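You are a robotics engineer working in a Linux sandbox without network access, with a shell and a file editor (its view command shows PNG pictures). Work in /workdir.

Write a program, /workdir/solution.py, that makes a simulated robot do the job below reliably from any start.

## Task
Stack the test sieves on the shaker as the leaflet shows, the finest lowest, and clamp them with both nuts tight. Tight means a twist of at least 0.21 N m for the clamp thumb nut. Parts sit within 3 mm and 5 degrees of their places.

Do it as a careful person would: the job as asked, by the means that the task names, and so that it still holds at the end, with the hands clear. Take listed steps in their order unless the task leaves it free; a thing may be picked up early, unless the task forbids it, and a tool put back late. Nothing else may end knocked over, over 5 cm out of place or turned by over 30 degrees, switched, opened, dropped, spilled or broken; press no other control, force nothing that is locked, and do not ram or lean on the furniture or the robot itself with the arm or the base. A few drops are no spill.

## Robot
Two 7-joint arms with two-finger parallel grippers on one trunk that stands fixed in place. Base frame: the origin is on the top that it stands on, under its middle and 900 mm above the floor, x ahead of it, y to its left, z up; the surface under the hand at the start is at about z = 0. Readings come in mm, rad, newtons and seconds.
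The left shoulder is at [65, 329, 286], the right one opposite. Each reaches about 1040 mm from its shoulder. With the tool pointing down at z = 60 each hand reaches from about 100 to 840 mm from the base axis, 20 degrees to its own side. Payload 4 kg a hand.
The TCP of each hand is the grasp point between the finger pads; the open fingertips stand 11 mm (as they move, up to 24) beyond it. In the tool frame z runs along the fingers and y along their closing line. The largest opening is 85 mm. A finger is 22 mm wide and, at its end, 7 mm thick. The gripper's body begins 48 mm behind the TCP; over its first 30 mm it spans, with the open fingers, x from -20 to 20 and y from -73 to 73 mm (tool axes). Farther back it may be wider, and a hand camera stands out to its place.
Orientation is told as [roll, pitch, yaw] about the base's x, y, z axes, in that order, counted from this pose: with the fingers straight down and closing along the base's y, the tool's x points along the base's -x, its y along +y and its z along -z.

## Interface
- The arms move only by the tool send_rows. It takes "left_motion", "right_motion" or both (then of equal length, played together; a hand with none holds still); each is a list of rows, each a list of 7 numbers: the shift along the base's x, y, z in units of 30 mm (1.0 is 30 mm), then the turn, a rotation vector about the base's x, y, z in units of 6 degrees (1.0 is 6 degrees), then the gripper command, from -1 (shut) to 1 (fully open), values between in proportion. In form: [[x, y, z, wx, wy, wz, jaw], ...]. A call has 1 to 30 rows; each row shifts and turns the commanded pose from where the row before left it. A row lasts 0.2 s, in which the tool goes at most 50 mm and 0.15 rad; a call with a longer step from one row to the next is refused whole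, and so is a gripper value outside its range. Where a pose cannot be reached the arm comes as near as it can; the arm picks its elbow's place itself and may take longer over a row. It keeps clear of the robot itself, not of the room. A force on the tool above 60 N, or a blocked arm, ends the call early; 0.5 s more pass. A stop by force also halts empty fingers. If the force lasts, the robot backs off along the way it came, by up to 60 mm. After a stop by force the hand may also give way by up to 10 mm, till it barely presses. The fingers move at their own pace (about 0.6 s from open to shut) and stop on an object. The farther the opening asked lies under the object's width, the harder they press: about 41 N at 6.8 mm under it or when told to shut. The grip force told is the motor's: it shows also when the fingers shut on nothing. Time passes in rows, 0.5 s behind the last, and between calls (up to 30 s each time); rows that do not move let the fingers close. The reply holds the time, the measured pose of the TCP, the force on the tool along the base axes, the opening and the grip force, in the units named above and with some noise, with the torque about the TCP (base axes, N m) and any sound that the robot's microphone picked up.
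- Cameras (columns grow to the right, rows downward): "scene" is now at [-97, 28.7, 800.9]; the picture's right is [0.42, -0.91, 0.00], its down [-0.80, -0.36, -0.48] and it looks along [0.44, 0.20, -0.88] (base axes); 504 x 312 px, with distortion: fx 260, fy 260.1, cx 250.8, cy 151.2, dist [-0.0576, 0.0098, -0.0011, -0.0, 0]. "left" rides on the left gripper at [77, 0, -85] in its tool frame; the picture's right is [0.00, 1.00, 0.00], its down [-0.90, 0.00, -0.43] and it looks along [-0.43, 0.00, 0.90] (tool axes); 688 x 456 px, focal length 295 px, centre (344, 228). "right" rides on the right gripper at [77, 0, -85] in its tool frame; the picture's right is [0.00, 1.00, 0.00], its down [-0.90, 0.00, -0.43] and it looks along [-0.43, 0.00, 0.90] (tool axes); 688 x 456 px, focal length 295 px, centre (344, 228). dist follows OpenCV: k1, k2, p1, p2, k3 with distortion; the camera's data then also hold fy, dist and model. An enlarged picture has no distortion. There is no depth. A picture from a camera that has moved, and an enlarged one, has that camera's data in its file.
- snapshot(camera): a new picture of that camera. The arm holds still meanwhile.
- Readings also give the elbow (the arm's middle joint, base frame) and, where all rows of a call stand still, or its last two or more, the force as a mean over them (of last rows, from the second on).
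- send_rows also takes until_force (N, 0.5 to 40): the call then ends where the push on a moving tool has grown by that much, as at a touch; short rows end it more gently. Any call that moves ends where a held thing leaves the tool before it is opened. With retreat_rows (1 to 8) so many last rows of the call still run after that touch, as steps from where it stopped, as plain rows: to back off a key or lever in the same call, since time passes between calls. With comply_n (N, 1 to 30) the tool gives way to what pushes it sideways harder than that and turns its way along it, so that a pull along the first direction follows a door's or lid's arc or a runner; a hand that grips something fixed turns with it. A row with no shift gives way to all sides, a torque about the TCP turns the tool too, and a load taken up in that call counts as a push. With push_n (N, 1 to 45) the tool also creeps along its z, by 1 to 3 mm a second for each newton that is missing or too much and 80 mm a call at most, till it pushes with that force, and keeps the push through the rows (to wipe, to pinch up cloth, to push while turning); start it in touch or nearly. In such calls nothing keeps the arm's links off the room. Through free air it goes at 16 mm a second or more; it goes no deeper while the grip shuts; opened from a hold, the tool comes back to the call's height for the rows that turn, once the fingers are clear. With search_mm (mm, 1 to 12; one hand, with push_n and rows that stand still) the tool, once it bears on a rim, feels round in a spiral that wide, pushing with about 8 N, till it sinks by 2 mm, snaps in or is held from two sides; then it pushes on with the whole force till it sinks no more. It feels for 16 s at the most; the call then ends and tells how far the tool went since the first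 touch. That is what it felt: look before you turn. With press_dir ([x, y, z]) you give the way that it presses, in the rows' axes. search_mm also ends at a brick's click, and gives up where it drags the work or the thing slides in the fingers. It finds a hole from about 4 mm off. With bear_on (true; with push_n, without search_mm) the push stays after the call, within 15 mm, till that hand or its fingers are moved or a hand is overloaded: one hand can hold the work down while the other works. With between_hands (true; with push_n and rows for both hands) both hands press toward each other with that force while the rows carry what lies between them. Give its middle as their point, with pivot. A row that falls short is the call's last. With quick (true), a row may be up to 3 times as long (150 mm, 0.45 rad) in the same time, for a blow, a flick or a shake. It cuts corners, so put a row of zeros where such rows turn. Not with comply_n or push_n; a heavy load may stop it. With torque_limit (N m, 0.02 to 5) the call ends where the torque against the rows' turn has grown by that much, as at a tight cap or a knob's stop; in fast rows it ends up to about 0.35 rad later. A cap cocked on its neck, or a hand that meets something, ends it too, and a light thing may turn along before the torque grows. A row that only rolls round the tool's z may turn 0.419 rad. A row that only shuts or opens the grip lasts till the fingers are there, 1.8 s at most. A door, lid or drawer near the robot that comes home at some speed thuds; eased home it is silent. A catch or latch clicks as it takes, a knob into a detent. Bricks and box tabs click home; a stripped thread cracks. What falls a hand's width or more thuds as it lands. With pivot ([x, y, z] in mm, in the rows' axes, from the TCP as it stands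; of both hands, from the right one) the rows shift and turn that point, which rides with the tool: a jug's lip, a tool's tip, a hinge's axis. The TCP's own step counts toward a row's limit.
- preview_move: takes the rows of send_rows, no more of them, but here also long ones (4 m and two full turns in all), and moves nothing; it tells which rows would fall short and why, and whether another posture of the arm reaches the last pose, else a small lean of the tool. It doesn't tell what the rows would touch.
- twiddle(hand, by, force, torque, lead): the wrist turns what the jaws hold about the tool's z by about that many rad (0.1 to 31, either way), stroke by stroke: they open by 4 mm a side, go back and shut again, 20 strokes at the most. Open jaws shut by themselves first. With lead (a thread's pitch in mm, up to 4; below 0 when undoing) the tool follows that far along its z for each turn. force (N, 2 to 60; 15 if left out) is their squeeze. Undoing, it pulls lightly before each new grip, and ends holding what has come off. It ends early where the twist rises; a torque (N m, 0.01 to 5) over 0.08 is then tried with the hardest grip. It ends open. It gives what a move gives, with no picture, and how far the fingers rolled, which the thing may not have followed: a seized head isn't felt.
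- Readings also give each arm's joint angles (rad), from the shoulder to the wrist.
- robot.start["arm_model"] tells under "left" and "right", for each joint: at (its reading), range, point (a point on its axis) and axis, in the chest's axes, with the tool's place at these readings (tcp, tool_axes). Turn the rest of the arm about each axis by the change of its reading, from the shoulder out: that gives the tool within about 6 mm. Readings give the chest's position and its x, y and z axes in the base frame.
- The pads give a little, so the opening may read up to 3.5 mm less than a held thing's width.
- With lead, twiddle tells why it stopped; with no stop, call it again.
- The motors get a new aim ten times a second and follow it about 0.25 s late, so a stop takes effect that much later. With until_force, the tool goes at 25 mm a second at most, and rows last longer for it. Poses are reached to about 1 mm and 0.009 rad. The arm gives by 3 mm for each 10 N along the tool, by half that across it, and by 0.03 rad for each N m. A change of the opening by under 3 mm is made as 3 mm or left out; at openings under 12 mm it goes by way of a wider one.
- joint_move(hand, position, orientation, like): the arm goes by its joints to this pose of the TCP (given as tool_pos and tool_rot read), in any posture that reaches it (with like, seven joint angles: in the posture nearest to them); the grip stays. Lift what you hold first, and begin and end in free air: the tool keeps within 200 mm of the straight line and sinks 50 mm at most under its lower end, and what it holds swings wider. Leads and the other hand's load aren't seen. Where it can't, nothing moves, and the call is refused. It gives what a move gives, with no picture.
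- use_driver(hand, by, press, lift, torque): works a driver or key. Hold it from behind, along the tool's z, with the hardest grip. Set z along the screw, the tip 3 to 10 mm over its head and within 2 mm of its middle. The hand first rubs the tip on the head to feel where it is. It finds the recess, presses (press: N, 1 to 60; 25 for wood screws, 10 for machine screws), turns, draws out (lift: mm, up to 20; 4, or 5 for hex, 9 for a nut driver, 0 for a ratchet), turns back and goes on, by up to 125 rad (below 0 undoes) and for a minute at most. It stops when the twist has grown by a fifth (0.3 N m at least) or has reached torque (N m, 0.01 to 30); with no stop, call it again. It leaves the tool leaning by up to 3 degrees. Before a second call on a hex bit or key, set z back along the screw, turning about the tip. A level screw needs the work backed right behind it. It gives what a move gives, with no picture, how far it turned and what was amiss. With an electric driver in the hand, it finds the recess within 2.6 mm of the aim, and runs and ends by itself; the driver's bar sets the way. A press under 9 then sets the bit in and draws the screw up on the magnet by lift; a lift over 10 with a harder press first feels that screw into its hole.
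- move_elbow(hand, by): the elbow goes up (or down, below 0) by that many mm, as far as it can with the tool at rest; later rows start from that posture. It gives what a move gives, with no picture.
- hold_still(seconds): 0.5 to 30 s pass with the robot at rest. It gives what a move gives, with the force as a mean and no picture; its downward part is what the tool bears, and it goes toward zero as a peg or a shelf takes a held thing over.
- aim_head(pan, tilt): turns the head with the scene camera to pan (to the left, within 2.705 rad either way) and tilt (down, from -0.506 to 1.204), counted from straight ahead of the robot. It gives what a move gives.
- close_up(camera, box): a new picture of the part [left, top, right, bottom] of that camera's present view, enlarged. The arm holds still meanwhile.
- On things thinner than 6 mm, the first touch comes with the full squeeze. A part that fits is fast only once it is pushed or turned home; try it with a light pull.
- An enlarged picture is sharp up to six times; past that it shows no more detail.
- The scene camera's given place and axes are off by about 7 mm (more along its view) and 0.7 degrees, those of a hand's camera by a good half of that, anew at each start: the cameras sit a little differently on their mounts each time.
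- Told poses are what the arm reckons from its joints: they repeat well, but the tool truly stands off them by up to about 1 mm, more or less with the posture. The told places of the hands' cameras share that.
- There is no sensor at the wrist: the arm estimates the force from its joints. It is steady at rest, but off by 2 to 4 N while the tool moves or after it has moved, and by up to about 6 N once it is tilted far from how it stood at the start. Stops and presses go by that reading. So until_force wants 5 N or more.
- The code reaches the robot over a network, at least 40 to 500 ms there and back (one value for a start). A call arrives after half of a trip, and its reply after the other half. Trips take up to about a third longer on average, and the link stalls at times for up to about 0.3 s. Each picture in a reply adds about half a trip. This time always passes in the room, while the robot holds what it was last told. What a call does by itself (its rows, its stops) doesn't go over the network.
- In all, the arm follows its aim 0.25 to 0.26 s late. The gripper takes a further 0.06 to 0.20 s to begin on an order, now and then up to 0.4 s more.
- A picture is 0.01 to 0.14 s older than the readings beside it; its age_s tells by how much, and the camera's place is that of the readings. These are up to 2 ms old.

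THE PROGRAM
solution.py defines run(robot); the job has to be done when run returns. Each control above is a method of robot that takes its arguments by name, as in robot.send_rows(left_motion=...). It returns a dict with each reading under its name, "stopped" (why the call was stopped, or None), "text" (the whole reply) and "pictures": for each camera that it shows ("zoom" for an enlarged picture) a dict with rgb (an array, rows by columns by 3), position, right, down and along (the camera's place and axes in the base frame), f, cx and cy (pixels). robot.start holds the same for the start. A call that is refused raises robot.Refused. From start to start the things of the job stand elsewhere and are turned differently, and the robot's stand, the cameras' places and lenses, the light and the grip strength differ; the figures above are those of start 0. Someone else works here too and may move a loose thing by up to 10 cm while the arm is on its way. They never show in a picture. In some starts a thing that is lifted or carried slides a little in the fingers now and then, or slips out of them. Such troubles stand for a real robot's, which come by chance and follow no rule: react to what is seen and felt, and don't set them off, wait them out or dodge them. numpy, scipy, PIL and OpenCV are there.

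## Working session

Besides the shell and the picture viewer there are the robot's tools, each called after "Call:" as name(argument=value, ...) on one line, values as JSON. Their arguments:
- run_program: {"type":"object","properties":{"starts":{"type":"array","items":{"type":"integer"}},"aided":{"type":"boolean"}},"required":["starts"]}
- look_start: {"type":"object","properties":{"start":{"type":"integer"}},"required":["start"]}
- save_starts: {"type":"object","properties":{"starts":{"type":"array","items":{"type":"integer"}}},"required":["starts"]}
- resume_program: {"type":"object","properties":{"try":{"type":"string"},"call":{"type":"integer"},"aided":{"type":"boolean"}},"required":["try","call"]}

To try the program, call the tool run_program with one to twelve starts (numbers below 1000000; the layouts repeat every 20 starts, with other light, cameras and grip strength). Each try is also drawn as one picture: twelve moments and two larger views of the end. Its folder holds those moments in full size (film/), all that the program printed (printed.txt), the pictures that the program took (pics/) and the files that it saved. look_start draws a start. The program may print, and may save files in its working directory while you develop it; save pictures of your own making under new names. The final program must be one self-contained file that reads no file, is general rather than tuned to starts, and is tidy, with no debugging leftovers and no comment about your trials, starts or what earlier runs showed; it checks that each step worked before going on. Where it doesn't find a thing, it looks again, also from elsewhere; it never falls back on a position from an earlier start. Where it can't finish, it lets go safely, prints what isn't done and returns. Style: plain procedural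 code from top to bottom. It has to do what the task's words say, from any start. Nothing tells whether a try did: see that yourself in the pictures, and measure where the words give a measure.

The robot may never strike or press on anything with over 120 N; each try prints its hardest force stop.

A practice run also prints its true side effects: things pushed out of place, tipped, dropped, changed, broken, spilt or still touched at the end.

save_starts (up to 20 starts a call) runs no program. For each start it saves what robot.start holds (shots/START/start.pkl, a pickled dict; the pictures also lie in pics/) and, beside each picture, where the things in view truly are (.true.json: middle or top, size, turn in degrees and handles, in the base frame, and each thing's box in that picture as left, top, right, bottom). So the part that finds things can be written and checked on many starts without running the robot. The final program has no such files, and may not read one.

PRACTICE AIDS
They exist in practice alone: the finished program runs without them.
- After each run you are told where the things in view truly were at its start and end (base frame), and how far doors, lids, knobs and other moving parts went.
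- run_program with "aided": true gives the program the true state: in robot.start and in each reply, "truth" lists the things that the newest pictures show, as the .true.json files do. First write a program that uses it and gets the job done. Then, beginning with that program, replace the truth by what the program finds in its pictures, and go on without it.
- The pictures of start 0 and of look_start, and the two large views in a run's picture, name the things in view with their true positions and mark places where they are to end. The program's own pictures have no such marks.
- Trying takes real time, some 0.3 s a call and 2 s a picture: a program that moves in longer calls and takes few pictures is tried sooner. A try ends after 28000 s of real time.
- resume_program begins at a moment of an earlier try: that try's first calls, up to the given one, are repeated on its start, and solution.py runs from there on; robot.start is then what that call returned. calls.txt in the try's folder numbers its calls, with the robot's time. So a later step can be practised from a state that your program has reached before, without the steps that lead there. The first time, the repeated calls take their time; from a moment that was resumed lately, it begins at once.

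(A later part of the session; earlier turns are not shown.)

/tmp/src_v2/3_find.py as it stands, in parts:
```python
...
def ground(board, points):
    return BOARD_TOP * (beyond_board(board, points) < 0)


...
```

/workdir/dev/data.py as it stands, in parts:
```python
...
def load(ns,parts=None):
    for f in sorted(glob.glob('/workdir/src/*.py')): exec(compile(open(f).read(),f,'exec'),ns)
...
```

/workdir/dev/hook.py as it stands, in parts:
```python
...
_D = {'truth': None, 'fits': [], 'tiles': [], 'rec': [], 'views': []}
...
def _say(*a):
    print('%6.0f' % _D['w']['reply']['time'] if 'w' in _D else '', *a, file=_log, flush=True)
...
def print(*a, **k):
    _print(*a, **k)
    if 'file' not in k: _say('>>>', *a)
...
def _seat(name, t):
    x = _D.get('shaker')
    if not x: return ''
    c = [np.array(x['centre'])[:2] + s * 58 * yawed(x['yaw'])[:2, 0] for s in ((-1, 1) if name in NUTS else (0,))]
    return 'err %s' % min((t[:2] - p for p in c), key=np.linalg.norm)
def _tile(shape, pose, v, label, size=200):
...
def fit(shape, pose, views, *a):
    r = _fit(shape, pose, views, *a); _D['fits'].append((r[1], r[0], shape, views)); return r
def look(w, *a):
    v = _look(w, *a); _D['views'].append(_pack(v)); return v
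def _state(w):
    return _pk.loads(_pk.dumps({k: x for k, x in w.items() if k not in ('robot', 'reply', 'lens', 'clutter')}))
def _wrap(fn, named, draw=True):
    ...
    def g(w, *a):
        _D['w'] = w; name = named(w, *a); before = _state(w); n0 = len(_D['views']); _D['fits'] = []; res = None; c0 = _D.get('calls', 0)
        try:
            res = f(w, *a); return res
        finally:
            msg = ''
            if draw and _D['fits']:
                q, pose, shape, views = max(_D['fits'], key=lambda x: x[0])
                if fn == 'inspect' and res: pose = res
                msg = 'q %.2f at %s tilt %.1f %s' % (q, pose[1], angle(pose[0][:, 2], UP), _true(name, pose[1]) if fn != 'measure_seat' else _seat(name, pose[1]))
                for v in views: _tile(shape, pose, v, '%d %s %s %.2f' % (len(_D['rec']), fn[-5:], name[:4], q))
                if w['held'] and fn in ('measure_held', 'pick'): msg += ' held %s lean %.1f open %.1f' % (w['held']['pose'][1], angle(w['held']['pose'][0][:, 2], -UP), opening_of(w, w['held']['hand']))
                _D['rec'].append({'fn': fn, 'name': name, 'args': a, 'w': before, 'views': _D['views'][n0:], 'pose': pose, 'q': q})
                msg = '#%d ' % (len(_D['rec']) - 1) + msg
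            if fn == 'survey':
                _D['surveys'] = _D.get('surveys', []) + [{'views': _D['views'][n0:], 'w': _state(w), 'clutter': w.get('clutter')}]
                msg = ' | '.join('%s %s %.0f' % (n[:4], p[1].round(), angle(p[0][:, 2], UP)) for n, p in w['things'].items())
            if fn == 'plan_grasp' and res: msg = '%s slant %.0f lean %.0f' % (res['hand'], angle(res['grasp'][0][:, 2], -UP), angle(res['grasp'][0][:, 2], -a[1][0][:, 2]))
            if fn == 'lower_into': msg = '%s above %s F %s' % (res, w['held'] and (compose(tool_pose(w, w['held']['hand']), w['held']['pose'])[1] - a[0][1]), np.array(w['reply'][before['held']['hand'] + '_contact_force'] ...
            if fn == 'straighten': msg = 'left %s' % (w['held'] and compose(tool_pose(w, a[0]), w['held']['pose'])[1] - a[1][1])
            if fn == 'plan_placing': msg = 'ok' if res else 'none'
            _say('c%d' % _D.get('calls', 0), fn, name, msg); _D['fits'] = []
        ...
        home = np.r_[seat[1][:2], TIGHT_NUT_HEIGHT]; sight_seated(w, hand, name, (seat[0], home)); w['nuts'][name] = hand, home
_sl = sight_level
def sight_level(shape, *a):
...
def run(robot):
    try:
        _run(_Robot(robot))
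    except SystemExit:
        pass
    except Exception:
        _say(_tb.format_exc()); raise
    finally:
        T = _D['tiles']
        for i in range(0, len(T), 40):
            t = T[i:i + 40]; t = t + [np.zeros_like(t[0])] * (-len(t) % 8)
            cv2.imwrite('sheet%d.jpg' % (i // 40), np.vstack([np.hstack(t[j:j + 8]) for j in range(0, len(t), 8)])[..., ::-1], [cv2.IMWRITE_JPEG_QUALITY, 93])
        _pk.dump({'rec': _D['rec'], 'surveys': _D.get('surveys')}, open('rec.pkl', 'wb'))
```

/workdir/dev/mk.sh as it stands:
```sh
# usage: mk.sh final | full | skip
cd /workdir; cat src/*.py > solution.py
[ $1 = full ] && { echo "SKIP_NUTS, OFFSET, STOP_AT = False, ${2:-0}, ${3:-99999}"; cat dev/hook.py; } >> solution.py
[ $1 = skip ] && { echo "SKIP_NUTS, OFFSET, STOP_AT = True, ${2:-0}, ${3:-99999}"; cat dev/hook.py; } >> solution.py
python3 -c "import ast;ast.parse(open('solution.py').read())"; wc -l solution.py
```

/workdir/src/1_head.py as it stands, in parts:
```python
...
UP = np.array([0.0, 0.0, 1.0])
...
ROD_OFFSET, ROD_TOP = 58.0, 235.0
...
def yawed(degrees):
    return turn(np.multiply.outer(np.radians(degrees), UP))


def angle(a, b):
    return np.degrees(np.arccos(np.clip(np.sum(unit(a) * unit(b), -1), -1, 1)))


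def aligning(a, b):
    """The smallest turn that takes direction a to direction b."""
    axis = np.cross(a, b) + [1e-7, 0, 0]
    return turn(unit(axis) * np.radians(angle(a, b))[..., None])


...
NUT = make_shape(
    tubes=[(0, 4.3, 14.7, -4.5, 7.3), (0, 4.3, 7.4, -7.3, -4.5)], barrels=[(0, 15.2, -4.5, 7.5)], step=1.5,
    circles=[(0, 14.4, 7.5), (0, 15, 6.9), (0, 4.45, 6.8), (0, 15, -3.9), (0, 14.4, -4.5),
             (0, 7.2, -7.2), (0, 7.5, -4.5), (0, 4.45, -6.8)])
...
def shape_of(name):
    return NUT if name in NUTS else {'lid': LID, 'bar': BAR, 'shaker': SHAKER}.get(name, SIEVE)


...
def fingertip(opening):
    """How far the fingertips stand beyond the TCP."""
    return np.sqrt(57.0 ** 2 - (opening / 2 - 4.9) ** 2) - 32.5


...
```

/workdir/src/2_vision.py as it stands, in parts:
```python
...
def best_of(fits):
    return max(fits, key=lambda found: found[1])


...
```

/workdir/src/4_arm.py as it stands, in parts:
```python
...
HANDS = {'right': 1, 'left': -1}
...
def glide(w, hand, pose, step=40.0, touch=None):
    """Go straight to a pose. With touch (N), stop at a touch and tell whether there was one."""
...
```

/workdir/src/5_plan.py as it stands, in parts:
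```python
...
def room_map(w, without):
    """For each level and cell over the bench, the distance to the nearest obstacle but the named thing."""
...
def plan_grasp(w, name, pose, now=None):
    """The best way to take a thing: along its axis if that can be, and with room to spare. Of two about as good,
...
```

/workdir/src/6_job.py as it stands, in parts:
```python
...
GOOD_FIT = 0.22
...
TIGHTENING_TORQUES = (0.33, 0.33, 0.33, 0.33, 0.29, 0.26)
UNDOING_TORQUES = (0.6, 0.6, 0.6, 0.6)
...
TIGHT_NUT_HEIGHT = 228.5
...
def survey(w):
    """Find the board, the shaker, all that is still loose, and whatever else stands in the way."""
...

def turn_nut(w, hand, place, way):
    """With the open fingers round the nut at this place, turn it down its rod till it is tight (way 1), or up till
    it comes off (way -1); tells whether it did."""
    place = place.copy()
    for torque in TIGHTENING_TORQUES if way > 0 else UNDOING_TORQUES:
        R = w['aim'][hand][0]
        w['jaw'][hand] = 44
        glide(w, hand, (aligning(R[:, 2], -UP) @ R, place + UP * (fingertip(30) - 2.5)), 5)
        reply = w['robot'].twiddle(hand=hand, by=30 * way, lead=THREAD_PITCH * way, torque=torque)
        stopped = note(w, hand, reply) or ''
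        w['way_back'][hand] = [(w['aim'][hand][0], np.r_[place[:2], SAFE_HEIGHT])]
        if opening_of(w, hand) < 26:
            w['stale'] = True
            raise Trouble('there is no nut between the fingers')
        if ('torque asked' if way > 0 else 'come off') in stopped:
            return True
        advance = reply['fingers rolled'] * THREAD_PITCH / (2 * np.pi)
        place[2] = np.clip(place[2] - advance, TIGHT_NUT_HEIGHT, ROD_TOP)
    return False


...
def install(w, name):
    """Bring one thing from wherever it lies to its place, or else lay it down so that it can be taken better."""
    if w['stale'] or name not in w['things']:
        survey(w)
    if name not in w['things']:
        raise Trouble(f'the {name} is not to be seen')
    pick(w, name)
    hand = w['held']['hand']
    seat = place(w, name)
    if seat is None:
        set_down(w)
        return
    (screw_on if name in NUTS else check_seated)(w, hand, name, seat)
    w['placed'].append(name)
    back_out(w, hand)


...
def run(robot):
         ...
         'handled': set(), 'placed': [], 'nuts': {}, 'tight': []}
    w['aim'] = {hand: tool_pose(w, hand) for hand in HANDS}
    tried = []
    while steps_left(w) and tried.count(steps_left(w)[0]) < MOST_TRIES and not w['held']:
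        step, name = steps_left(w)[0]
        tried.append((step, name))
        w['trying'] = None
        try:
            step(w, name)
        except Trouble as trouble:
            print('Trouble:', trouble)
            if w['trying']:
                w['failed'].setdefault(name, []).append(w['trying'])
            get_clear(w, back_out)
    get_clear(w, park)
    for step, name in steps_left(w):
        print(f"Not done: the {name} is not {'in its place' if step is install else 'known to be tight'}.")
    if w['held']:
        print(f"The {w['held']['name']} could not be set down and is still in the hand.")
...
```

```bash
cd /workdir && python3 - <<'E'
def sub(f,a,b,n=1):
    s=open(f).read(); assert s.count(a)>=1,(f,a); assert n!=1 or s.count(a)==1,(f,a,s.count(a)); open(f,'w').write(s.replace(a,b))
H,V,F,A,P,J=['src/%s.py'%n for n in('1_head','2_vision','3_find','4_arm','5_plan','6_job')]
sub(J,'''def turn_nut(w, hand, place, way):
    """With the open fingers round the nut at this place, turn it down its rod till it is tight (way 1), or up till
    it comes off (way -1); tells whether it did."""
    place = place.copy()
    for torque in TIGHTENING_TORQUES if way > 0 else UNDOING_TORQUES:
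        R = w['aim'][hand][0]
        w['jaw'][hand] = 44
        glide(w, hand, (aligning(R[:, 2], -UP) @ R, place + UP * (fingertip(30) - 2.5)), 5)
''','''def centre_on_nut(w, hand, place):
    """Put the open fingers round the nut on a rod, and give its place. Turning it off centre would rock the shaker,
    so it is sighted from two opposite sides: then the camera's error cancels."""
    R, above = w['aim'][hand][0], UP * (fingertip(30) - 2.5)
    R = aligning(R[:, 2], -UP) @ R
    w['jaw'][hand] = 44
    glide(w, hand, (R, place + above), 5)
    roll, sightings = np.degrees(w['reply'][f'{hand}_joint angles'][6]), []
    for side in (88, -88) if roll > 0 else (-88, 88):
        glide(w, hand, (yawed(HANDS[hand] * (side - roll)) @ R, place + above))
        view = look(w, hand, place, 28)
        (_, t), quality = best_of(fit(NUT, (np.eye(3), place + up * UP), [view], 2.5, (2, 2, 3, 3, 3, 1))
                                  for up in (0, -2, 2))
        if quality > GOOD_FIT:
            sightings.append((t, t - view['eye']))
    if len(sightings) == 2:
        z = np.mean([t[2] for t, _ in sightings])
        place = np.mean([t + ray * (z - t[2]) / ray[2] for t, ray in sightings], 0)
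    glide(w, hand, (w['aim'][hand][0], place + above))
    return place


def turn_nut(w, hand, place, way):
    """Turn the nut at this place down its rod till it is tight (way 1), or up till it comes off (way -1); tells
    whether it did."""
    for torque in TIGHTENING_TORQUES if way > 0 else UNDOING_TORQUES:
        place = centre_on_nut(w, hand, place)
''')
sub(J,'''        place[2] = np.clip(place[2] - advance, TIGHT_NUT_HEIGHT, ROD_TOP)
''','''        place = np.r_[place[:2], np.clip(place[2] - advance, TIGHT_NUT_HEIGHT, ROD_TOP)]
''')
sub(J,'''    if w['stale'] or name not in w['things']:
        survey(w)
    if name not in w['things']:
        raise Trouble''','''    if name not in w['things']:
        w['stale'] = True
        raise Trouble''')
sub(J,'''        try:
            step(w, name)
''','''        try:
            if w['stale']:
                survey(w)
            step(w, name)
''')
s=open('dev/hook.py').read()
s=s.replace("""_sl = sight_level""","""_con = centre_on_nut
def centre_on_nut(w, hand, place):
    _D['fits'] = []; n0 = len(_D['views']); p = _con(w, hand, place); F = _D['fits']
    B = [max(F[k:k + 3], key=lambda x: x[0]) for k in (0, 3)]
    for b in B: _tile(NUT, b[1], b[3][0], 'centre %.2f' % b[0])
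    _say('c%d' % _D['calls'], 'centre', hand, place, '->', p, 'moved', p - place, ' '.join('%s q%.2f t%.0f' % (b[1][1] - p, b[0], angle(b[1][0][:, 2], UP)) for b in B), _seat('first nut', p)); _D['fits'] = []
    return p
_stl = steps_left
def steps_left(w):
    if RESUME and not _D.get('resumed'):
        _D['resumed'] = True; w.update(_pk.load(open(RESUME[0], 'rb'))['states'][RESUME[1]]); _D['calls'] = RESUME[1]
    _D['w'] = w
    _D.setdefault('states', {})[_D.get('calls', 0)] = _pk.loads(_pk.dumps({**_state(w), 'clutter': w.get('clutter'), 'lens': {h: {**p, 'rgb': np.zeros((456, 688, 0))} for h, p in w['lens'].items()}}))
    return _stl(w)
_sl = sight_level""")
s=s.replace("{'rec': _D['rec'], 'surveys': _D.get('surveys')}","{'rec': _D['rec'], 'surveys': _D.get('surveys'), 'states': _D.get('states')}")
s=s.replace("msg = ' | '.join('%s %s %.0f'","_say('bias', w['bias'], 'mount', [m[:3] for m in w['mount'].values()])\n                msg = ' | '.join('%s %s %.0f'")
open('dev/hook.py','w').write(s)
s=open('dev/mk.sh').read()
s=s.replace('SKIP_NUTS, OFFSET, STOP_AT = False, ${2:-0}, ${3:-99999}','SKIP_NUTS, OFFSET, STOP_AT, RESUME = False, ${2:-0}, ${3:-99999}, ${4:-None}').replace('SKIP_NUTS, OFFSET, STOP_AT = True, ${2:-0}, ${3:-99999}','SKIP_NUTS, OFFSET, STOP_AT, RESUME = True, ${2:-0}, ${3:-99999}, ${4:-None}')
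open('dev/mk.sh','w').write(s)
E
grep -n "RESUME" dev/mk.sh; sed -n '/^def install/,/^def retighten/p' src/6_job.py
```

```text
3:[ $1 = full ] && { echo "SKIP_NUTS, OFFSET, STOP_AT, RESUME = False, ${2:-0}, ${3:-99999}, ${4:-None}"; cat dev/hook.py; } >> solution.py
4:[ $1 = skip ] && { echo "SKIP_NUTS, OFFSET, STOP_AT, RESUME = True, ${2:-0}, ${3:-99999}, ${4:-None}"; cat dev/hook.py; } >> solution.py
def install(w, name):
    """Bring one thing from wherever it lies to its place, or else lay it down so that it can be taken better."""
    if name not in w['things']:
        w['stale'] = True
        raise Trouble(f'the {name} is not to be seen')
    pick(w, name)
    hand = w['held']['hand']
    seat = place(w, name)
    if seat is None:
        set_down(w)
        return
    (screw_on if name in NUTS else check_seated)(w, hand, name, seat)
    w['placed'].append(name)
    back_out(w, hand)


def retighten(w, name):
```

```bash
cd /workdir && cat > /tmp/cov.py <<'E'
import sys; sys.path.insert(0,'/workdir/dev')
from data import *
load(globals())
R=pickle.load(open('runs/018_start68/rec.pkl','rb'))
r=R['rec'][70]; w=r['w']; w['clutter']=R['surveys'][-1]['clutter']*0
name=sys.argv[1]; shape=shape_of(name)
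w['placed']=w['placed'][:3]; w['things']={}; w['rests']=np.zeros((0,3))
rm=room_map(w,name); room_map=lambda *a: rm
for x in (100,130,160,190,220,250,280,480,520,560):
    row='%3d '%x
    for y in range(-440,441,40):
        t=np.array([x,y,0.]); t[2]=ground(w['board'],t)-shape['points'][:,2].min()
        w['things'][name]=(np.eye(3),t)
        try:
            p=plan_grasp(w,name,(np.eye(3),t)); row+=' %s%-3d'%(p['hand'][0],round(angle(p['grasp'][0][:,2],-UP)))
        except Trouble: row+=' --  '
    print(row,flush=True)
E
(python3 /tmp/cov.py 'first nut' > /tmp/c1.txt &  python3 /tmp/cov.py 'pan' > /tmp/c2.txt; wait); cat /tmp/c1.txt; echo; cat /tmp/c2.txt
```

```text
100  r30  r50  --   --   --   l20  l10  l0   l0   l0   l10  r10  r10  r0   r0   r0   r10  r20  --   --   --   l50  l30 
130  r30  r40  --   --   l30  l10  l0   l0   l0   l0   l0   r0   r0   r0   r0   r0   r0   r10  r30  --   --   l40  l30 
160  r30  r30  l20  l20  l10  l10  l0   l0   l0   l0   l0   r0   r0   r0   r0   r0   r0   r10  r20  r20  r20  l30  l30 
190  r20  l10  l10  l10  l10  l0   l0   r20  l0   l0   l0   r0   r0   r0   r0   r0   r0   r0   r10  r20  r10  r10  l20 
220  r20  l10  l10  l0   l0   l0   l0   l0   l0   r0   l0   r0   r0   l0   r0   r0   r0   r0   r0   r0   r10  r10  l20 
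250  r10  l10  l10  l0   l0   l0   l0   l0   l0   r0   l0   r0   r0   l0   r0   r0   r0   r0   r0   r0   r10  r10  l10 
280  r10  r10  r10  l0   l0   l0   l0   l0   r0   r0   --   --   --   l0   l0   r0   r0   r0   r0   r0   l10  l10  l10 
480  r0   r0   r0   r0   r0   r0   r0   r0   r0   r0   l0   r0   r0   l0   l0   l0   l0   l0   l0   l0   l0   l0   l0  
520  r0   r0   r0   r0   r0   r0   r0   r0   r0   r0   l0   r0   r0   l0   l0   l0   l0   l0   l0   l0   l0   l0   l0  
560  r0   r0   r0   r0   r0   r0   r0   r0   r0   r0   l0   r0   r0   l0   l0   l0   l0   l0   l0   l0   l0   l0   l0  

100  r40  r40  --   --   --   r40  l10  l0   l0   l0   l10  r10  r10  r0   r0   r0   r10  l40  --   --   --   l40  l40 
130  r30  r40  r50  --   r40  l10  l0   l0   l0   l0   l0   r0   r0   r0   r0   r0   r0   r10  l40  --   l50  l40  l30 
160  r30  r30  r40  r40  l10  l10  l0   l0   l0   l0   l0   r0   r0   r0   r0   r0   r0   r10  r10  l40  l40  l30  l30 
190  r20  l10  l10  l10  l10  l0   l0   l0   l0   l0   l0   r0   r0   l0   r0   r0   r0   r0   r10  r10  r10  r10  l20 
220  r20  l10  l10  l0   l0   l0   l0   l0   l0   r0   l0   r0   r0   l0   r0   r0   r0   r0   r0   r0   r10  r10  l20 
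250  r10  l10  l10  l0   l0   l0   l0   l0   r0   r0   l0   r0   r0   l0   l0   r0   r0   r0   r0   r0   r10  r10  l10 
280  r10  r10  r10  l0   l0   l0   l0   l0   r0   l0   --   --   --   l0   l0   r0   r0   r0   r0   r0   l10  l10  l10 
480  r0   r0   r0   r0   r0   r0   r0   r0   r0   r0   l0   r0   r0   l0   l0   l0   l0   l0   l0   l0   l0   l0   l0  
520  r0   r0   r0   r0   r0   r0   r0   r0   r0   r0   l0   r0   r0   l0   l0   l0   l0   l0   l0   l0   l0   l0   l0  
560  r0   r0   r0   r0   r0   r0   r0   r0   r0   r0   l0   r0   r0   l0   l0   l0   l0   l0   l0   l0   l0   l0   l0  
```

```bash
cd /workdir && bash dev/mk.sh full && python3 -m pyflakes solution.py 2>&1 | head
```

```text
1585 solution.py
python3.13: No module named pyflakes
```

Call:
run_program(starts=[73,68,72,69], aided=true)

```text
start 73: the program ran to its end; ended at 1609 s after 771 calls; force stops 0; side effects: none; picture: runs/023_start73/film.png
truly, at the start (base frame, mm): sieve shaker middle [367.0, 13.0, 123.0], turned 89.0 degrees; catch pan middle [440.0, -221.0, 25.0], turned -5.0 degrees; test sieve middle [439.0, 155.0, 25.0], turned -134.0 degrees; test sieve middle [323.0, -120.0, 25.0], turned -70.0 degrees; test sieve middle [260.0, 318.0, 25.0], turned -8.0 degrees; test sieve middle [216.0, -138.0, 25.0], turned -36.0 degrees; test sieve middle [325.0, 166.0, 25.0], turned 127.0 degrees; test sieve middle [310.0, -292.0, 21.0], turned -129.0 degrees; sieve lid middle [410.0, 258.0, 24.0], turned 11.0 degrees; clamp bar middle [250.0, 30.0, 25.0], turned -90.0 degrees; clamp thumb nut middle [213.0, 250.0, 20.0], turned -12.0 degrees; clamp thumb nut middle [208.0, -318.0, 8.0], turned -123.0 degrees; sieve stack leaflet middle [647.0, 246.0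, 133.0], turned -84.0 degrees; sieve board middle [335.0, 30.0, 10.0], turned -90.0 degrees; print key middle [593.0, -110.0, 79.0], slid to -0.0 (shut 0.0, open 3.0); roasted bean jar middle [410.0, 400.0, 50.0], turned -90.0 degrees
truly, at the end (base frame, mm): sieve shaker middle [367.0, 13.0, 123.0], turned 89.0 degrees; catch pan middle [367.0, 13.0, 59.0], turned 157.0 degrees; test sieve middle [367.0, 12.0, 79.0], turned -16.0 degrees; test sieve middle [367.0, 12.0, 99.0], turned -34.0 degrees; test sieve middle [367.0, 12.0, 119.0], turned -128.0 degrees; test sieve middle [367.0, 12.0, 139.0], turned -19.0 degrees; test sieve middle [367.0, 12.0, 159.0], turned 116.0 degrees; test sieve middle [368.0, 12.0, 179.0], turned 84.0 degrees; sieve lid middle [368.0, 13.0, 198.0], turned 52.0 degrees; clamp bar middle [367.0, 13.0, 215.0], turned -91.0 degrees; clamp thumb nut middle [366.0, -45.0, 228.0], turned 149.0 degrees; clamp thumb nut middle [368.0, 71.0, 228.0], turned 142.0 degrees; probe thermometer middle [249.0, 493.0, 9.0], turned -100.0 degrees; bench brush middle [250.0, 720.0, 7.0], turned -82.0 degrees; sample pouch middle [320.0, -595.0, 6.0]; cup of grounds middle [370.0, 530.0, 33.0], turned -90.0 degrees
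truly, parts that move: print key slides from 0 (shut) to 3 (open) mm: -0 at the start, -0 to -0 on the way, -0 at the end; label printer cover turns from 0 (shut) to 95 (open) degrees: -0 at the start, -0 to -0 on the way, -0 at the end; sealer jaw turns from -24 (shut) to 0 (open) degrees: -24 at the start, -24 to -24 on the way, -24 at the end; grinder crank turns from 0 (shut) to 360 (open) degrees: -0 at the start, -0 to -0 on the way, -0 at the end
Trouble: the 200 um sieve slipped out of the fingers
Trouble: the fingers touched something on the way to the 600 um sieve
The sieves are stacked and both nuts are tight.

start 68: the program ran to its end; ended at 1429 s after 651 calls; force stops 0; side effects: none; picture: runs/023_start68/film.png
truly, at the start (base frame, mm): sieve shaker middle [335.0, -2.0, 123.0], turned -87.0 degrees; catch pan middle [216.0, -150.0, 25.0], turned -11.0 degrees; test sieve middle [430.0, 138.0, 25.0], turned -66.0 degrees; test sieve middle [439.0, -44.0, 25.0], turned 76.0 degrees; test sieve middle [274.0, 294.0, 25.0], turned 144.0 degrees; test sieve middle [449.0, -174.0, 25.0], turned -83.0 degrees; test sieve middle [430.0, 35.0, 25.0], turned 1.0 degrees; test sieve middle [276.0, -255.0, 25.0], turned 160.0 degrees; sieve lid middle [374.0, 258.0, 24.0], turned -98.0 degrees; clamp bar middle [235.0, -7.0, 25.0], turned -87.0 degrees; clamp thumb nut middle [238.0, 147.0, 20.0], turned -96.0 degrees; clamp thumb nut middle [186.0, -343.0, 8.0], turned 31.0 degrees; print key middle [593.0, -110.0, 79.0], slid to -0.0 (shut 0.0, open 3.0); sieve stack leaflet middle [611.0, 261.0, 133.0], turned -92.0 degrees; label printer cover middle [661.0, -70.0, 91.0], turned to -0.0 degrees (shut 0.0, open 95.0);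 roasted bean jar middle [410.0, 400.0, 50.0], turned -90.0 degrees
truly, at the end (base frame, mm): sieve shaker middle [335.0, -2.0, 123.0], turned -87.0 degrees; catch pan middle [335.0, -3.0, 59.0], turned -65.0 degrees; test sieve middle [335.0, -2.0, 79.0], turned 86.0 degrees; test sieve middle [335.0, -2.0, 99.0], turned 70.0 degrees; test sieve middle [334.0, -2.0, 119.0], turned 129.0 degrees; test sieve middle [335.0, -2.0, 139.0], turned -14.0 degrees; test sieve middle [335.0, -2.0, 159.0], turned 146.0 degrees; test sieve middle [335.0, -3.0, 179.0], turned -105.0 degrees; sieve lid middle [334.0, -3.0, 198.0], turned -68.0 degrees; clamp bar middle [336.0, -1.0, 215.0], turned 93.0 degrees; clamp thumb nut middle [337.0, -60.0, 228.0], turned -44.0 degrees; clamp thumb nut middle [332.0, 56.0, 228.0], turned -42.0 degrees; probe thermometer middle [249.0, 493.0, 9.0], turned -100.0 degrees; teal t-shirt middle [98.0, 784.0, 32.0], its own corners (two of the hem, then the upper outer ends) [[19.0, 779.0, 1.0], [91.0, 789.0, 1.0], [147.0, 686.0, 1.0], [43.0, 861.0, 1.0]], the middle of its top edge [182.0, 762.0, 5.0], 20% lying open; sample pouch middle [320.0, -595.0, 6.0]; cup of grounds middle [370.0, 530.0, 33.0], turned -90.0 degrees
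truly, parts that move: print key slides from 0 (shut) to 3 (open) mm: -0 at the start, -0 to -0 on the way, -0 at the end; label printer cover turns from 0 (shut) to 95 (open) degrees: -0 at the start, -0 to -0 on the way, -0 at the end; sealer jaw turns from -24 (shut) to 0 (open) degrees: -24 at the start, -24 to -24 on the way, -24 at the end; grinder crank turns from 0 (shut) to 360 (open) degrees: -0 at the start, -0 to -0 on the way, -0 at the end; sealer timer dial turns from 0 (shut) to 100 (open) degrees: 0 at the start, 0 to 0 on the way, 0 at the end
The sieves are stacked and both nuts are tight.

start 72: the program ran to its end; ended at 1869 s after 869 calls; force stops 0; side effects: none; picture: runs/023_start72/film.png
truly, at the start (base frame, mm): sieve shaker middle [415.0, 21.0, 123.0], turned 107.0 degrees; catch pan middle [470.0, -277.0, 25.0], turned -149.0 degrees; test sieve middle [425.0, 179.0, 25.0], turned -89.0 degrees; test sieve middle [337.0, -215.0, 25.0], turned -131.0 degrees; test sieve middle [177.0, 224.0, 13.0], turned -102.0 degrees; test sieve middle [432.0, -121.0, 25.0], turned -29.0 degrees; test sieve middle [316.0, 246.0, 25.0], turned -142.0 degrees; test sieve middle [214.0, -173.0, 22.0], turned -81.0 degrees; sieve lid middle [451.0, 261.0, 24.0], turned -115.0 degrees; clamp bar middle [263.0, 25.0, 25.0], turned -89.0 degrees; clamp thumb nut middle [255.0, 374.0, 8.0], turned -16.0 degrees; clamp thumb nut middle [136.0, -233.0, 8.0], turned 140.0 degrees; print key middle [593.0, -110.0, 79.0], slid to -0.0 (shut 0.0, open 3.0); sieve stack leaflet middle [612.0, 260.0, 133.0], turned -90.0 degrees; label printer cover middle [661.0, -70.0, 91.0], turned to -0.0 degrees (shut 0.0, open 95.0); roasted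 bean jar middle [410.0, 400.0, 50.0], turned -90.0 degrees
truly, at the end (base frame, mm): sieve shaker middle [415.0, 21.0, 123.0], turned 107.0 degrees; catch pan middle [415.0, 21.0, 59.0], turned 57.0 degrees; test sieve middle [415.0, 21.0, 79.0], turned 134.0 degrees; test sieve middle [415.0, 21.0, 99.0], turned 4.0 degrees; test sieve middle [415.0, 22.0, 119.0], turned -24.0 degrees; test sieve middle [415.0, 21.0, 139.0], turned 52.0 degrees; test sieve middle [415.0, 21.0, 159.0], turned 121.0 degrees; test sieve middle [415.0, 20.0, 179.0], turned -152.0 degrees; sieve lid middle [415.0, 20.0, 198.0], turned -8.0 degrees; clamp bar middle [415.0, 21.0, 215.0], turned -73.0 degrees; clamp thumb nut middle [432.0, -34.0, 228.0], turned -24.0 degrees; clamp thumb nut middle [397.0, 77.0, 228.0], turned -25.0 degrees; probe thermometer middle [252.0, 500.0, 9.0], turned -102.0 degrees; teal t-shirt middle [98.0, 784.0, 32.0], its own corners (two of the hem, then the upper outer ends) [[19.0, 779.0, 1.0], [91.0, 789.0, 1.0], [147.0, 686.0, 1.0], [43.0, 861.0, 1.0]], the middle of its top edge [182.0, 762.0, 5.0], 20% lying open; sample pouch middle [320.0, -595.0, 6.0]; cup of grounds middle [370.0, 530.0, 33.0], turned -90.0 degrees
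truly, parts that move: print key slides from 0 (shut) to 3 (open) mm: -0 at the start, -0 to -0 on the way, -0 at the end; label printer cover turns from 0 (shut) to 95 (open) degrees: -0 at the start, -0 to -0 on the way, -0 at the end; sealer jaw turns from -24 (shut) to 0 (open) degrees: -24 at the start, -24 to -24 on the way, -24 at the end; grinder crank turns from 0 (shut) to 360 (open) degrees: -0 at the start, -0 to -0 on the way, -0 at the end; sealer timer dial turns from 0 (shut) to 100 (open) degrees: 0 at the start, 0 to 0 on the way, 0 at the end
Trouble: the 200 um sieve has been moved
Trouble: the lid slipped out of the fingers
The sieves are stacked and both nuts are tight.

start 69: the program ran to its end; ended at 1456 s after 654 calls; force stops 0; side effects: none; picture: runs/023_start69/film.png
truly, at the start (base frame, mm): sieve shaker middle [350.0, -20.0, 123.0], turned -90.0 degrees; catch pan middle [451.0, -313.0, 25.0], turned -25.0 degrees; test sieve middle [451.0, 227.0, 25.0], turned 125.0 degrees; test sieve middle [292.0, -168.0, 25.0], turned 4.0 degrees; test sieve middle [198.0, 270.0, 23.0], turned 49.0 degrees; test sieve middle [447.0, -94.0, 25.0], turned -12.0 degrees; test sieve middle [454.0, -5.0, 25.0], turned 110.0 degrees; test sieve middle [315.0, -265.0, 25.0], turned 10.0 degrees; sieve lid middle [354.0, 228.0, 24.0], turned -108.0 degrees; clamp bar middle [250.0, -20.0, 25.0], turned -90.0 degrees; clamp thumb nut middle [180.0, 178.0, 8.0], turned -95.0 degrees; clamp thumb nut middle [218.0, -281.0, 20.0], turned 77.0 degrees; print key middle [593.0, -160.0, 79.0], slid to -0.0 (shut 0.0, open 3.0); sealer jaw middle [640.0, -451.0, 160.0], turned to -24.0 degrees (shut -24.0, open 0.0); sieve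 stack leaflet middle [649.0, 191.0, 133.0], turned -89.0 degrees; label printer cover middle [661.0, -120.0, 91.0], turned to -0.0 degrees (shut 0.0, open 95.0)
truly, at the end (base frame, mm): sieve shaker middle [350.0, -20.0, 123.0], turned -90.0 degrees; catch pan middle [350.0, -20.0, 59.0], turned -116.0 degrees; test sieve middle [351.0, -20.0, 79.0], turned -46.0 degrees; test sieve middle [350.0, -20.0, 99.0], turned 39.0 degrees; test sieve middle [350.0, -20.0, 119.0], turned -150.0 degrees; test sieve middle [350.0, -20.0, 139.0], turned -35.0 degrees; test sieve middle [350.0, -21.0, 159.0], turned 152.0 degrees; test sieve middle [350.0, -20.0, 179.0], turned 103.0 degrees; sieve lid middle [350.0, -20.0, 198.0], turned -15.0 degrees; clamp bar middle [351.0, -20.0, 215.0], turned -90.0 degrees; clamp thumb nut middle [350.0, -78.0, 228.0], turned 36.0 degrees; clamp thumb nut middle [350.0, 38.0, 228.0], turned -114.0 degrees; teal t-shirt middle [98.0, 734.0, 32.0], its own corners (two of the hem, then the upper outer ends) [[19.0, 729.0, 1.0], [91.0, 739.0, 1.0], [147.0, 636.0, 1.0], [43.0, 811.0, 1.0]], the middle of its top edge [182.0, 712.0, 5.0], 20% lying open; bench brush middle [250.0, 670.0, 7.0], turned -82.0 degrees; probe thermometer middle [249.0, 443.0, 9.0], turned -100.0 degrees; sample pouch middle [320.0, -645.0, 6.0]
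truly, parts that move: print key slides from 0 (shut) to 3 (open) mm: -0 at the start, -0 to -0 on the way, -0 at the end; sealer jaw turns from -24 (shut) to 0 (open) degrees: -24 at the start, -24 to -24 on the way, -24 at the end; label printer cover turns from 0 (shut) to 95 (open) degrees: -0 at the start, -0 to -0 on the way, -0 at the end; grinder crank turns from 0 (shut) to 360 (open) degrees: -0 at the start, -0 to -0 on the way, -0 at the end
The sieves are stacked and both nuts are tight.
```

```bash
cd /workdir
for k in 73 68 72 69; do echo == $k; grep -E ">>>|bias|centre|sound|stopped|set_down|search|survey" runs/023_start$k/log.txt | cut -c1-230; done
```

```text
== 73
   107 bias {'right': array([-0. , -0.1, -0.7]), 'left': array([-0. , -0.7, -0.2])} mount [array([2.4, 0.4, 0.5]), array([  0.2,  -0.8, -14.2])]
   107 c64 survey  200  [439. 154.  24.] 2 | 400  [ 323. -121.   25.] 1 | 600  [260. 317.  24.] 2 | 800  [ 216. -139.   27.] 3 | 1000 [325. 165.  26.] 1 | 1200 [ 310. -292.   21.] 25 | bar [250.  29.  23.] 1 | lid [409. 257.  23.]
   242    stopped stopped in row 3 (left hand): the held thing left the tool; the commanded pose is now the measured one
   243 >>> Trouble: the 200 um sieve slipped out of the fingers
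   359 bias {'right': array([-0. , -0.1, -0.7]), 'left': array([-0. , -0.7, -0.2])} mount [array([2.4, 0.4, 0.5]), array([  0.2,  -0.8, -14.2])]
   359 c191 survey  200  [448. 150.  25.] 1 | 400  [ 323. -121.   25.] 1 | 600  [260. 317.  25.] 1 | 800  [ 216. -139.   26.] 3 | 1000 [325. 165.  26.] 1 | 1200 [ 310. -292.   22.] 25 | bar [250.  29.  23.] 0 | lid [410. 257.  24.
   537 >>> Trouble: the fingers touched something on the way to the 600 um sieve
   643 bias {'right': array([-0. , -0.1, -0.7]), 'left': array([-0. , -0.7, -0.2])} mount [array([2.4, 0.4, 0.5]), array([  0.2,  -0.8, -14.2])]
   643 c353 survey  600  [294. 278.  25.] 1 | 800  [ 216. -139.   26.] 3 | 1000 [325. 165.  25.] 3 | 1200 [ 309. -292.   21.] 25 | bar [250.  29.  24.] 0 | lid [410. 257.  23.] 1 | firs [213. 249.  19.] 0 | seco [ 208. -319.    8.
  1063 c638 centre right [365.8 -45.  235. ] -> [365.9 -45.2 235.3] moved [ 0.  -0.2  0.3] [-0.5  0.4  0.2] q0.71 t0 [ 0.3 -0.2 -0.2] q0.70 t1 err [-0.1 -0.2]
  1143 c645 centre right [365.9 -45.2 232.4] -> [365.6 -45.2 231.8] moved [-0.3  0.  -0.5] [ 0.  0. -0.] q0.69 t0 [-0.  0.  0.] q0.68 t1 err [-0.4 -0.2]
  1225 c652 centre right [365.6 -45.2 228.5] -> [365.6 -45.  228.7] moved [-0.   0.2  0.2] [ 0.1 -0.  -0. ] q0.69 t0 [-0.1  0.1  0. ] q0.67 t0 err [-0.4 -0. ]
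  1332 c700 centre left [368.4  70.7 235. ] -> [368.1  70.5 234.7] moved [-0.3 -0.2 -0.3] [ 0.6  0.3 -0.1] q0.67 t1 [-0.4 -0.2  0.1] q0.73 t0 err [ 0.  -0.5]
  1407 c707 centre left [368.1  70.5 231.4] -> [368.2  70.4 231.5] moved [ 0.2 -0.1  0.1] [ 0.6  0.  -0. ] q0.70 t0 [-0.6 -0.   0. ] q0.69 t1 err [ 0.2 -0.6]
  1483 c714 centre left [368.2  70.4 228.5] -> [368.1  70.1 227.7] moved [-0.1 -0.3 -0.8] [ 0.3 -0.1  0.1] q0.65 t1 [-0.5  0.1 -0.1] q0.67 t1 err [ 0.1 -0.9]
  1539 c736 centre right [365.8 -45.  228.5] -> [365.8 -45.4 227.7] moved [-0.1 -0.3 -0.8] [ 0.1 -0.2 -0.1] q0.69 t0 [-0.2  0.2  0.1] q0.72 t1 err [-0.2 -0.4]
  1584 c756 centre left [368.4  70.7 228.5] -> [368.   70.6 227.3] moved [-0.3 -0.1 -1.2] [ 0.4 -0.  -0.1] q0.65 t1 [-0.4  0.1  0.1] q0.72 t0 err [-0.  -0.4]
  1609 >>> The sieves are stacked and both nuts are tight.
== 68
   122 bias {'right': array([ 0.1,  0. , -0.2]), 'left': array([ 0.2,  0.4, -0.3])} mount [array([-3.3,  0.3, -6.8]), array([ 1.1, -2. ,  0.6])]
   122 c65 survey  200  [430. 139.  25.] 2 | 400  [439. -43.  23.] 5 | 600  [273. 295.  25.] 7 | 800  [ 449. -174.   26.] 2 | 1000 [430.  35.  26.] 3 | 1200 [ 276. -255.   24.] 3 | bar [234.  -7.  21.] 1 | lid [372. 258.  27.] 2 |
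   763 c461 centre right [337.7 -60.2 235. ] -> [337.3 -60.3 235.5] moved [-0.4 -0.1  0.5] [ 0.   0.4 -0. ] q0.70 t0 [-0.  -0.4  0. ] q0.69 t0 err [-0.8 -0.3]
   835 c468 centre right [337.3 -60.3 232.7] -> [337.4 -60.2 232.9] moved [0.2 0.1 0.2] [ 0.2 -0.5  0.1] q0.69 t1 [-0.1  0.4 -0.1] q0.69 t0 err [-0.6 -0.3]
   913 c475 centre right [337.4 -60.2 229.5] -> [337.5 -60.1 229.4] moved [ 0.1  0.  -0.1] [ 0.2 -0.4  0.1] q0.69 t1 [-0.   0.3 -0.1] q0.68 t0 err [-0.5 -0.2]
  1031 c526 centre left [332.4  56.3 235. ] -> [332.   56.1 235. ] moved [-0.4 -0.2  0. ] [-0.1  0.3  0.2] q0.71 t0 [ 0.3 -0.1 -0.2] q0.67 t1 err [0.  0.2]
  1107 c533 centre left [332.   56.1 232.1] -> [331.9  55.9 232.5] moved [-0.1 -0.2  0.4] [-0.4 -0.1  0.2] q0.58 t2 [ 0.1  0.1 -0.2] q0.67 t1 err [-0.1 -0.1]
  1184 c540 centre left [331.9  55.9 229. ] -> [331.9  55.9 228.6] moved [ 0.   0.  -0.4] [ 0.1 -0.4  0. ] q0.61 t1 [-0.1  0.4 -0. ] q0.67 t1 err [-0. -0.]
  1334 bias {'right': array([ 0.1,  0. , -0.2]), 'left': array([ 0.2,  0.4, -0.3])} mount [array([-3.3,  0.3, -6.8]), array([ 1.1, -2. ,  0.6])]
  1334 c606 survey  
  1353 c616 centre right [337.3 -60.2 228.5] -> [337.6 -60.3 228.3] moved [ 0.3 -0.  -0.2] [ 0.1 -0.5 -0.1] q0.68 t1 [-0.2  0.6  0.1] q0.69 t0 err [-0.4 -0.3]
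  1403 c636 centre left [332.1  55.7 228.5] -> [331.9  55.9 227.7] moved [-0.2  0.3 -0.8] [-0.1 -0.4 -0. ] q0.63 t1 [0.1 0.5 0. ] q0.72 t0 err [-0.1  0. ]
  1429 >>> The sieves are stacked and both nuts are tight.
== 72
   118 bias {'right': array([-0. , -0.1, -1.2]), 'left': array([-0.7, -0.2,  0.3])} mount [array([ 0.4, -0. , -3.3]), array([-0.7, -5.5,  2.7])]
   118 c64 survey  200  [423. 179.  25.] 7 | 400  [ 337. -214.   27.] 4 | 600  [176. 224.  11.] 7 | 800  [ 432. -120.   26.] 3 | 1000 [316. 246.  24.] 6 | 1200 [ 214. -174.   19.] 30 | bar [263.  25.  23.] 0 | lid [450. 262.  24.]
   205 c95 set_down pan 
   286 >>> Trouble: the 200 um sieve has been moved
   398 bias {'right': array([-0. , -0.1, -1.2]), 'left': array([-0.7, -0.2,  0.3])} mount [array([ 0.4, -0. , -3.3]), array([-0.7, -5.5,  2.7])]
   398 c209 survey  200  [345. 183.  25.] 2 | 400  [ 337. -215.   23.] 5 | 600  [176. 224.  13.] 6 | 800  [ 432. -120.   26.] 3 | 1000 [315. 246.  27.] 2 | 1200 [ 214. -174.   18.] 30 | bar [263.  25.  23.] 1 | lid [450. 261.  24.
   810 c451 set_down 1200 um sieve 
   902    stopped stopped in row 1 (left hand): the held thing left the tool; the commanded pose is now the measured one
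   902 >>> Trouble: the lid slipped out of the fingers
  1008 bias {'right': array([-0. , -0.1, -1.2]), 'left': array([-0.7, -0.2,  0.3])} mount [array([ 0.4, -0. , -3.3]), array([-0.7, -5.5,  2.7])]
  1008 c569 survey  bar [262.  25.  22.] 2 | lid [449. 261.  24.] 3 | firs [254. 374.   9.] 3 | seco [ 136. -233.    8.] 3
  1211 c679 centre right [432.  -33.6 235. ] -> [431.8 -33.7 234.8] moved [-0.2 -0.1 -0.2] [-0.1  0.4 -0.2] q0.69 t1 [ 0.3 -0.5  0.2] q0.71 t0 err [-0.2  0.8]
  1288 c686 centre right [431.8 -33.7 231.9] -> [431.7 -33.6 232.1] moved [-0.   0.1  0.2] [ 0.1 -0.6  0.2] q0.70 t0 [-0.   0.3 -0.2] q0.67 t1 err [-0.2  0.8]
  1367 c693 centre right [431.7 -33.6 228.7] -> [431.7 -33.8 228.6] moved [-0.1 -0.1 -0.2] [-0.  -0.5 -0.1] q0.69 t1 [-0.   0.6  0.1] q0.68 t0 err [-0.3  0.7]
  1489 c746 centre left [396.4  76.5 235. ] -> [396.6  76.5 235. ] moved [ 0.2 -0.  -0. ] [-0.   0.3  0. ] q0.65 t0 [ 0.  -0.3 -0. ] q0.73 t0 err [-1.4  0.1]
  1569 c753 centre left [396.6  76.5 231.4] -> [396.5  76.4 231.5] moved [-0.2 -0.1  0.1] [ 0.2  0.3 -0.1] q0.61 t0 [-0.1 -0.3  0.1] q0.68 t0 err [-1.6 -0.1]
  1648 c760 centre left [396.5  76.4 228.5] -> [396.5  76.5 227.9] moved [ 0.   0.1 -0.6] [ 0.5  0.3 -0. ] q0.62 t1 [-0.4 -0.3  0. ] q0.67 t0 err [-1.6 -0. ]
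  1776 bias {'right': array([-0. , -0.1, -1.2]), 'left': array([-0.7, -0.2,  0.3])} mount [array([ 0.4, -0. , -3.3]), array([-0.7, -5.5,  2.7])]
  1776 c824 survey  
  1795 c834 centre right [431.4 -33.8 228.5] -> [432.1 -33.5 227.6] moved [ 0.7  0.3 -0.9] [ 0.4 -0.7  0.1] q0.71 t0 [-0.3  0.6 -0.1] q0.71 t0 err [0.1 1. ]
  1843 c854 centre left [396.8  77.  228.5] -> [396.8  76.7 227.8] moved [-0.  -0.2 -0.7] [0.2 0.2 0.3] q0.65 t0 [-0.4 -0.5 -0.3] q0.73 t0 err [-1.2  0.3]
  1869 >>> The sieves are stacked and both nuts are tight.
== 69
   119 bias {'right': array([-0. , -0.1, -0.6]), 'left': array([-0.3, -0.5,  0.2])} mount [array([-1.4,  3.9,  0.8]), array([ 1.4, -4.7, -2.3])]
   119 c64 survey  200  [450. 227.  25.] 1 | 400  [ 293. -167.   22.] 2 | 600  [198. 269.  22.] 30 | 800  [448. -93.  26.] 4 | 1000 [454.  -4.  27.] 4 | 1200 [ 316. -264.   26.] 4 | bar [250. -20.  24.] 1 | lid [354. 227.  24.] 3 
   408 c218 set_down 600 um sieve 
   898 c520 centre right [350.2 -76.9 235. ] -> [350.6 -77.4 235.3] moved [ 0.4 -0.5  0.3] [-0.7  0.7  0. ] q0.71 t0 [ 0.6 -0.7 -0. ] q0.69 t1 err [0.6 0.6]
   970 c527 centre right [350.6 -77.4 232.6] -> [350.5 -77.6 232.6] moved [-0.1 -0.1  0. ] [ 0.4 -0.7  0. ] q0.68 t1 [-0.4  0.7 -0. ] q0.69 t0 err [0.5 0.4]
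  1047 c534 centre right [350.5 -77.6 229.2] -> [350.5 -77.5 229.4] moved [0.  0.1 0.2] [ 0.5 -0.8  0. ] q0.67 t1 [-0.5  0.7 -0. ] q0.68 t0 err [0.5 0.5]
  1169 c583 centre left [350.   37.1 235. ] -> [349.8  37.5 234.6] moved [-0.2  0.4 -0.4] [0.1 0.1 0.1] q0.68 t1 [-0.1 -0.2 -0.1] q0.70 t0 err [-0.2 -0.5]
  1245 c590 centre left [349.8  37.5 231.2] -> [349.9  37.4 231.2] moved [ 0.1 -0.1  0.1] [ 0.  -0.   0.1] q0.70 t0 [-0.1 -0.  -0.1] q0.69 t1 err [-0.1 -0.6]
  1323 c597 centre left [349.9  37.4 228.5] -> [349.9  37.3 227.6] moved [ 0.  -0.  -0.9] [0.  0.  0.3] q0.71 t0 [-0.4 -0.  -0.3] q0.69 t1 err [-0.1 -0.7]
  1381 c619 centre right [350.2 -76.9 228.5] -> [350.5 -77.4 227.9] moved [ 0.3 -0.5 -0.6] [ 0.6 -0.7  0.1] q0.69 t1 [-0.5  0.5 -0.1] q0.69 t0 err [0.5 0.6]
  1430 c639 centre left [350.   37.1 228.5] -> [349.7  37.3 227. ] moved [-0.3  0.2 -1.5] [0.2 0.  0. ] q0.67 t0 [-0.2 -0.  -0. ] q0.72 t0 err [-0.3 -0.7]
  1456 >>> The sieves are stacked and both nuts are tight.
```

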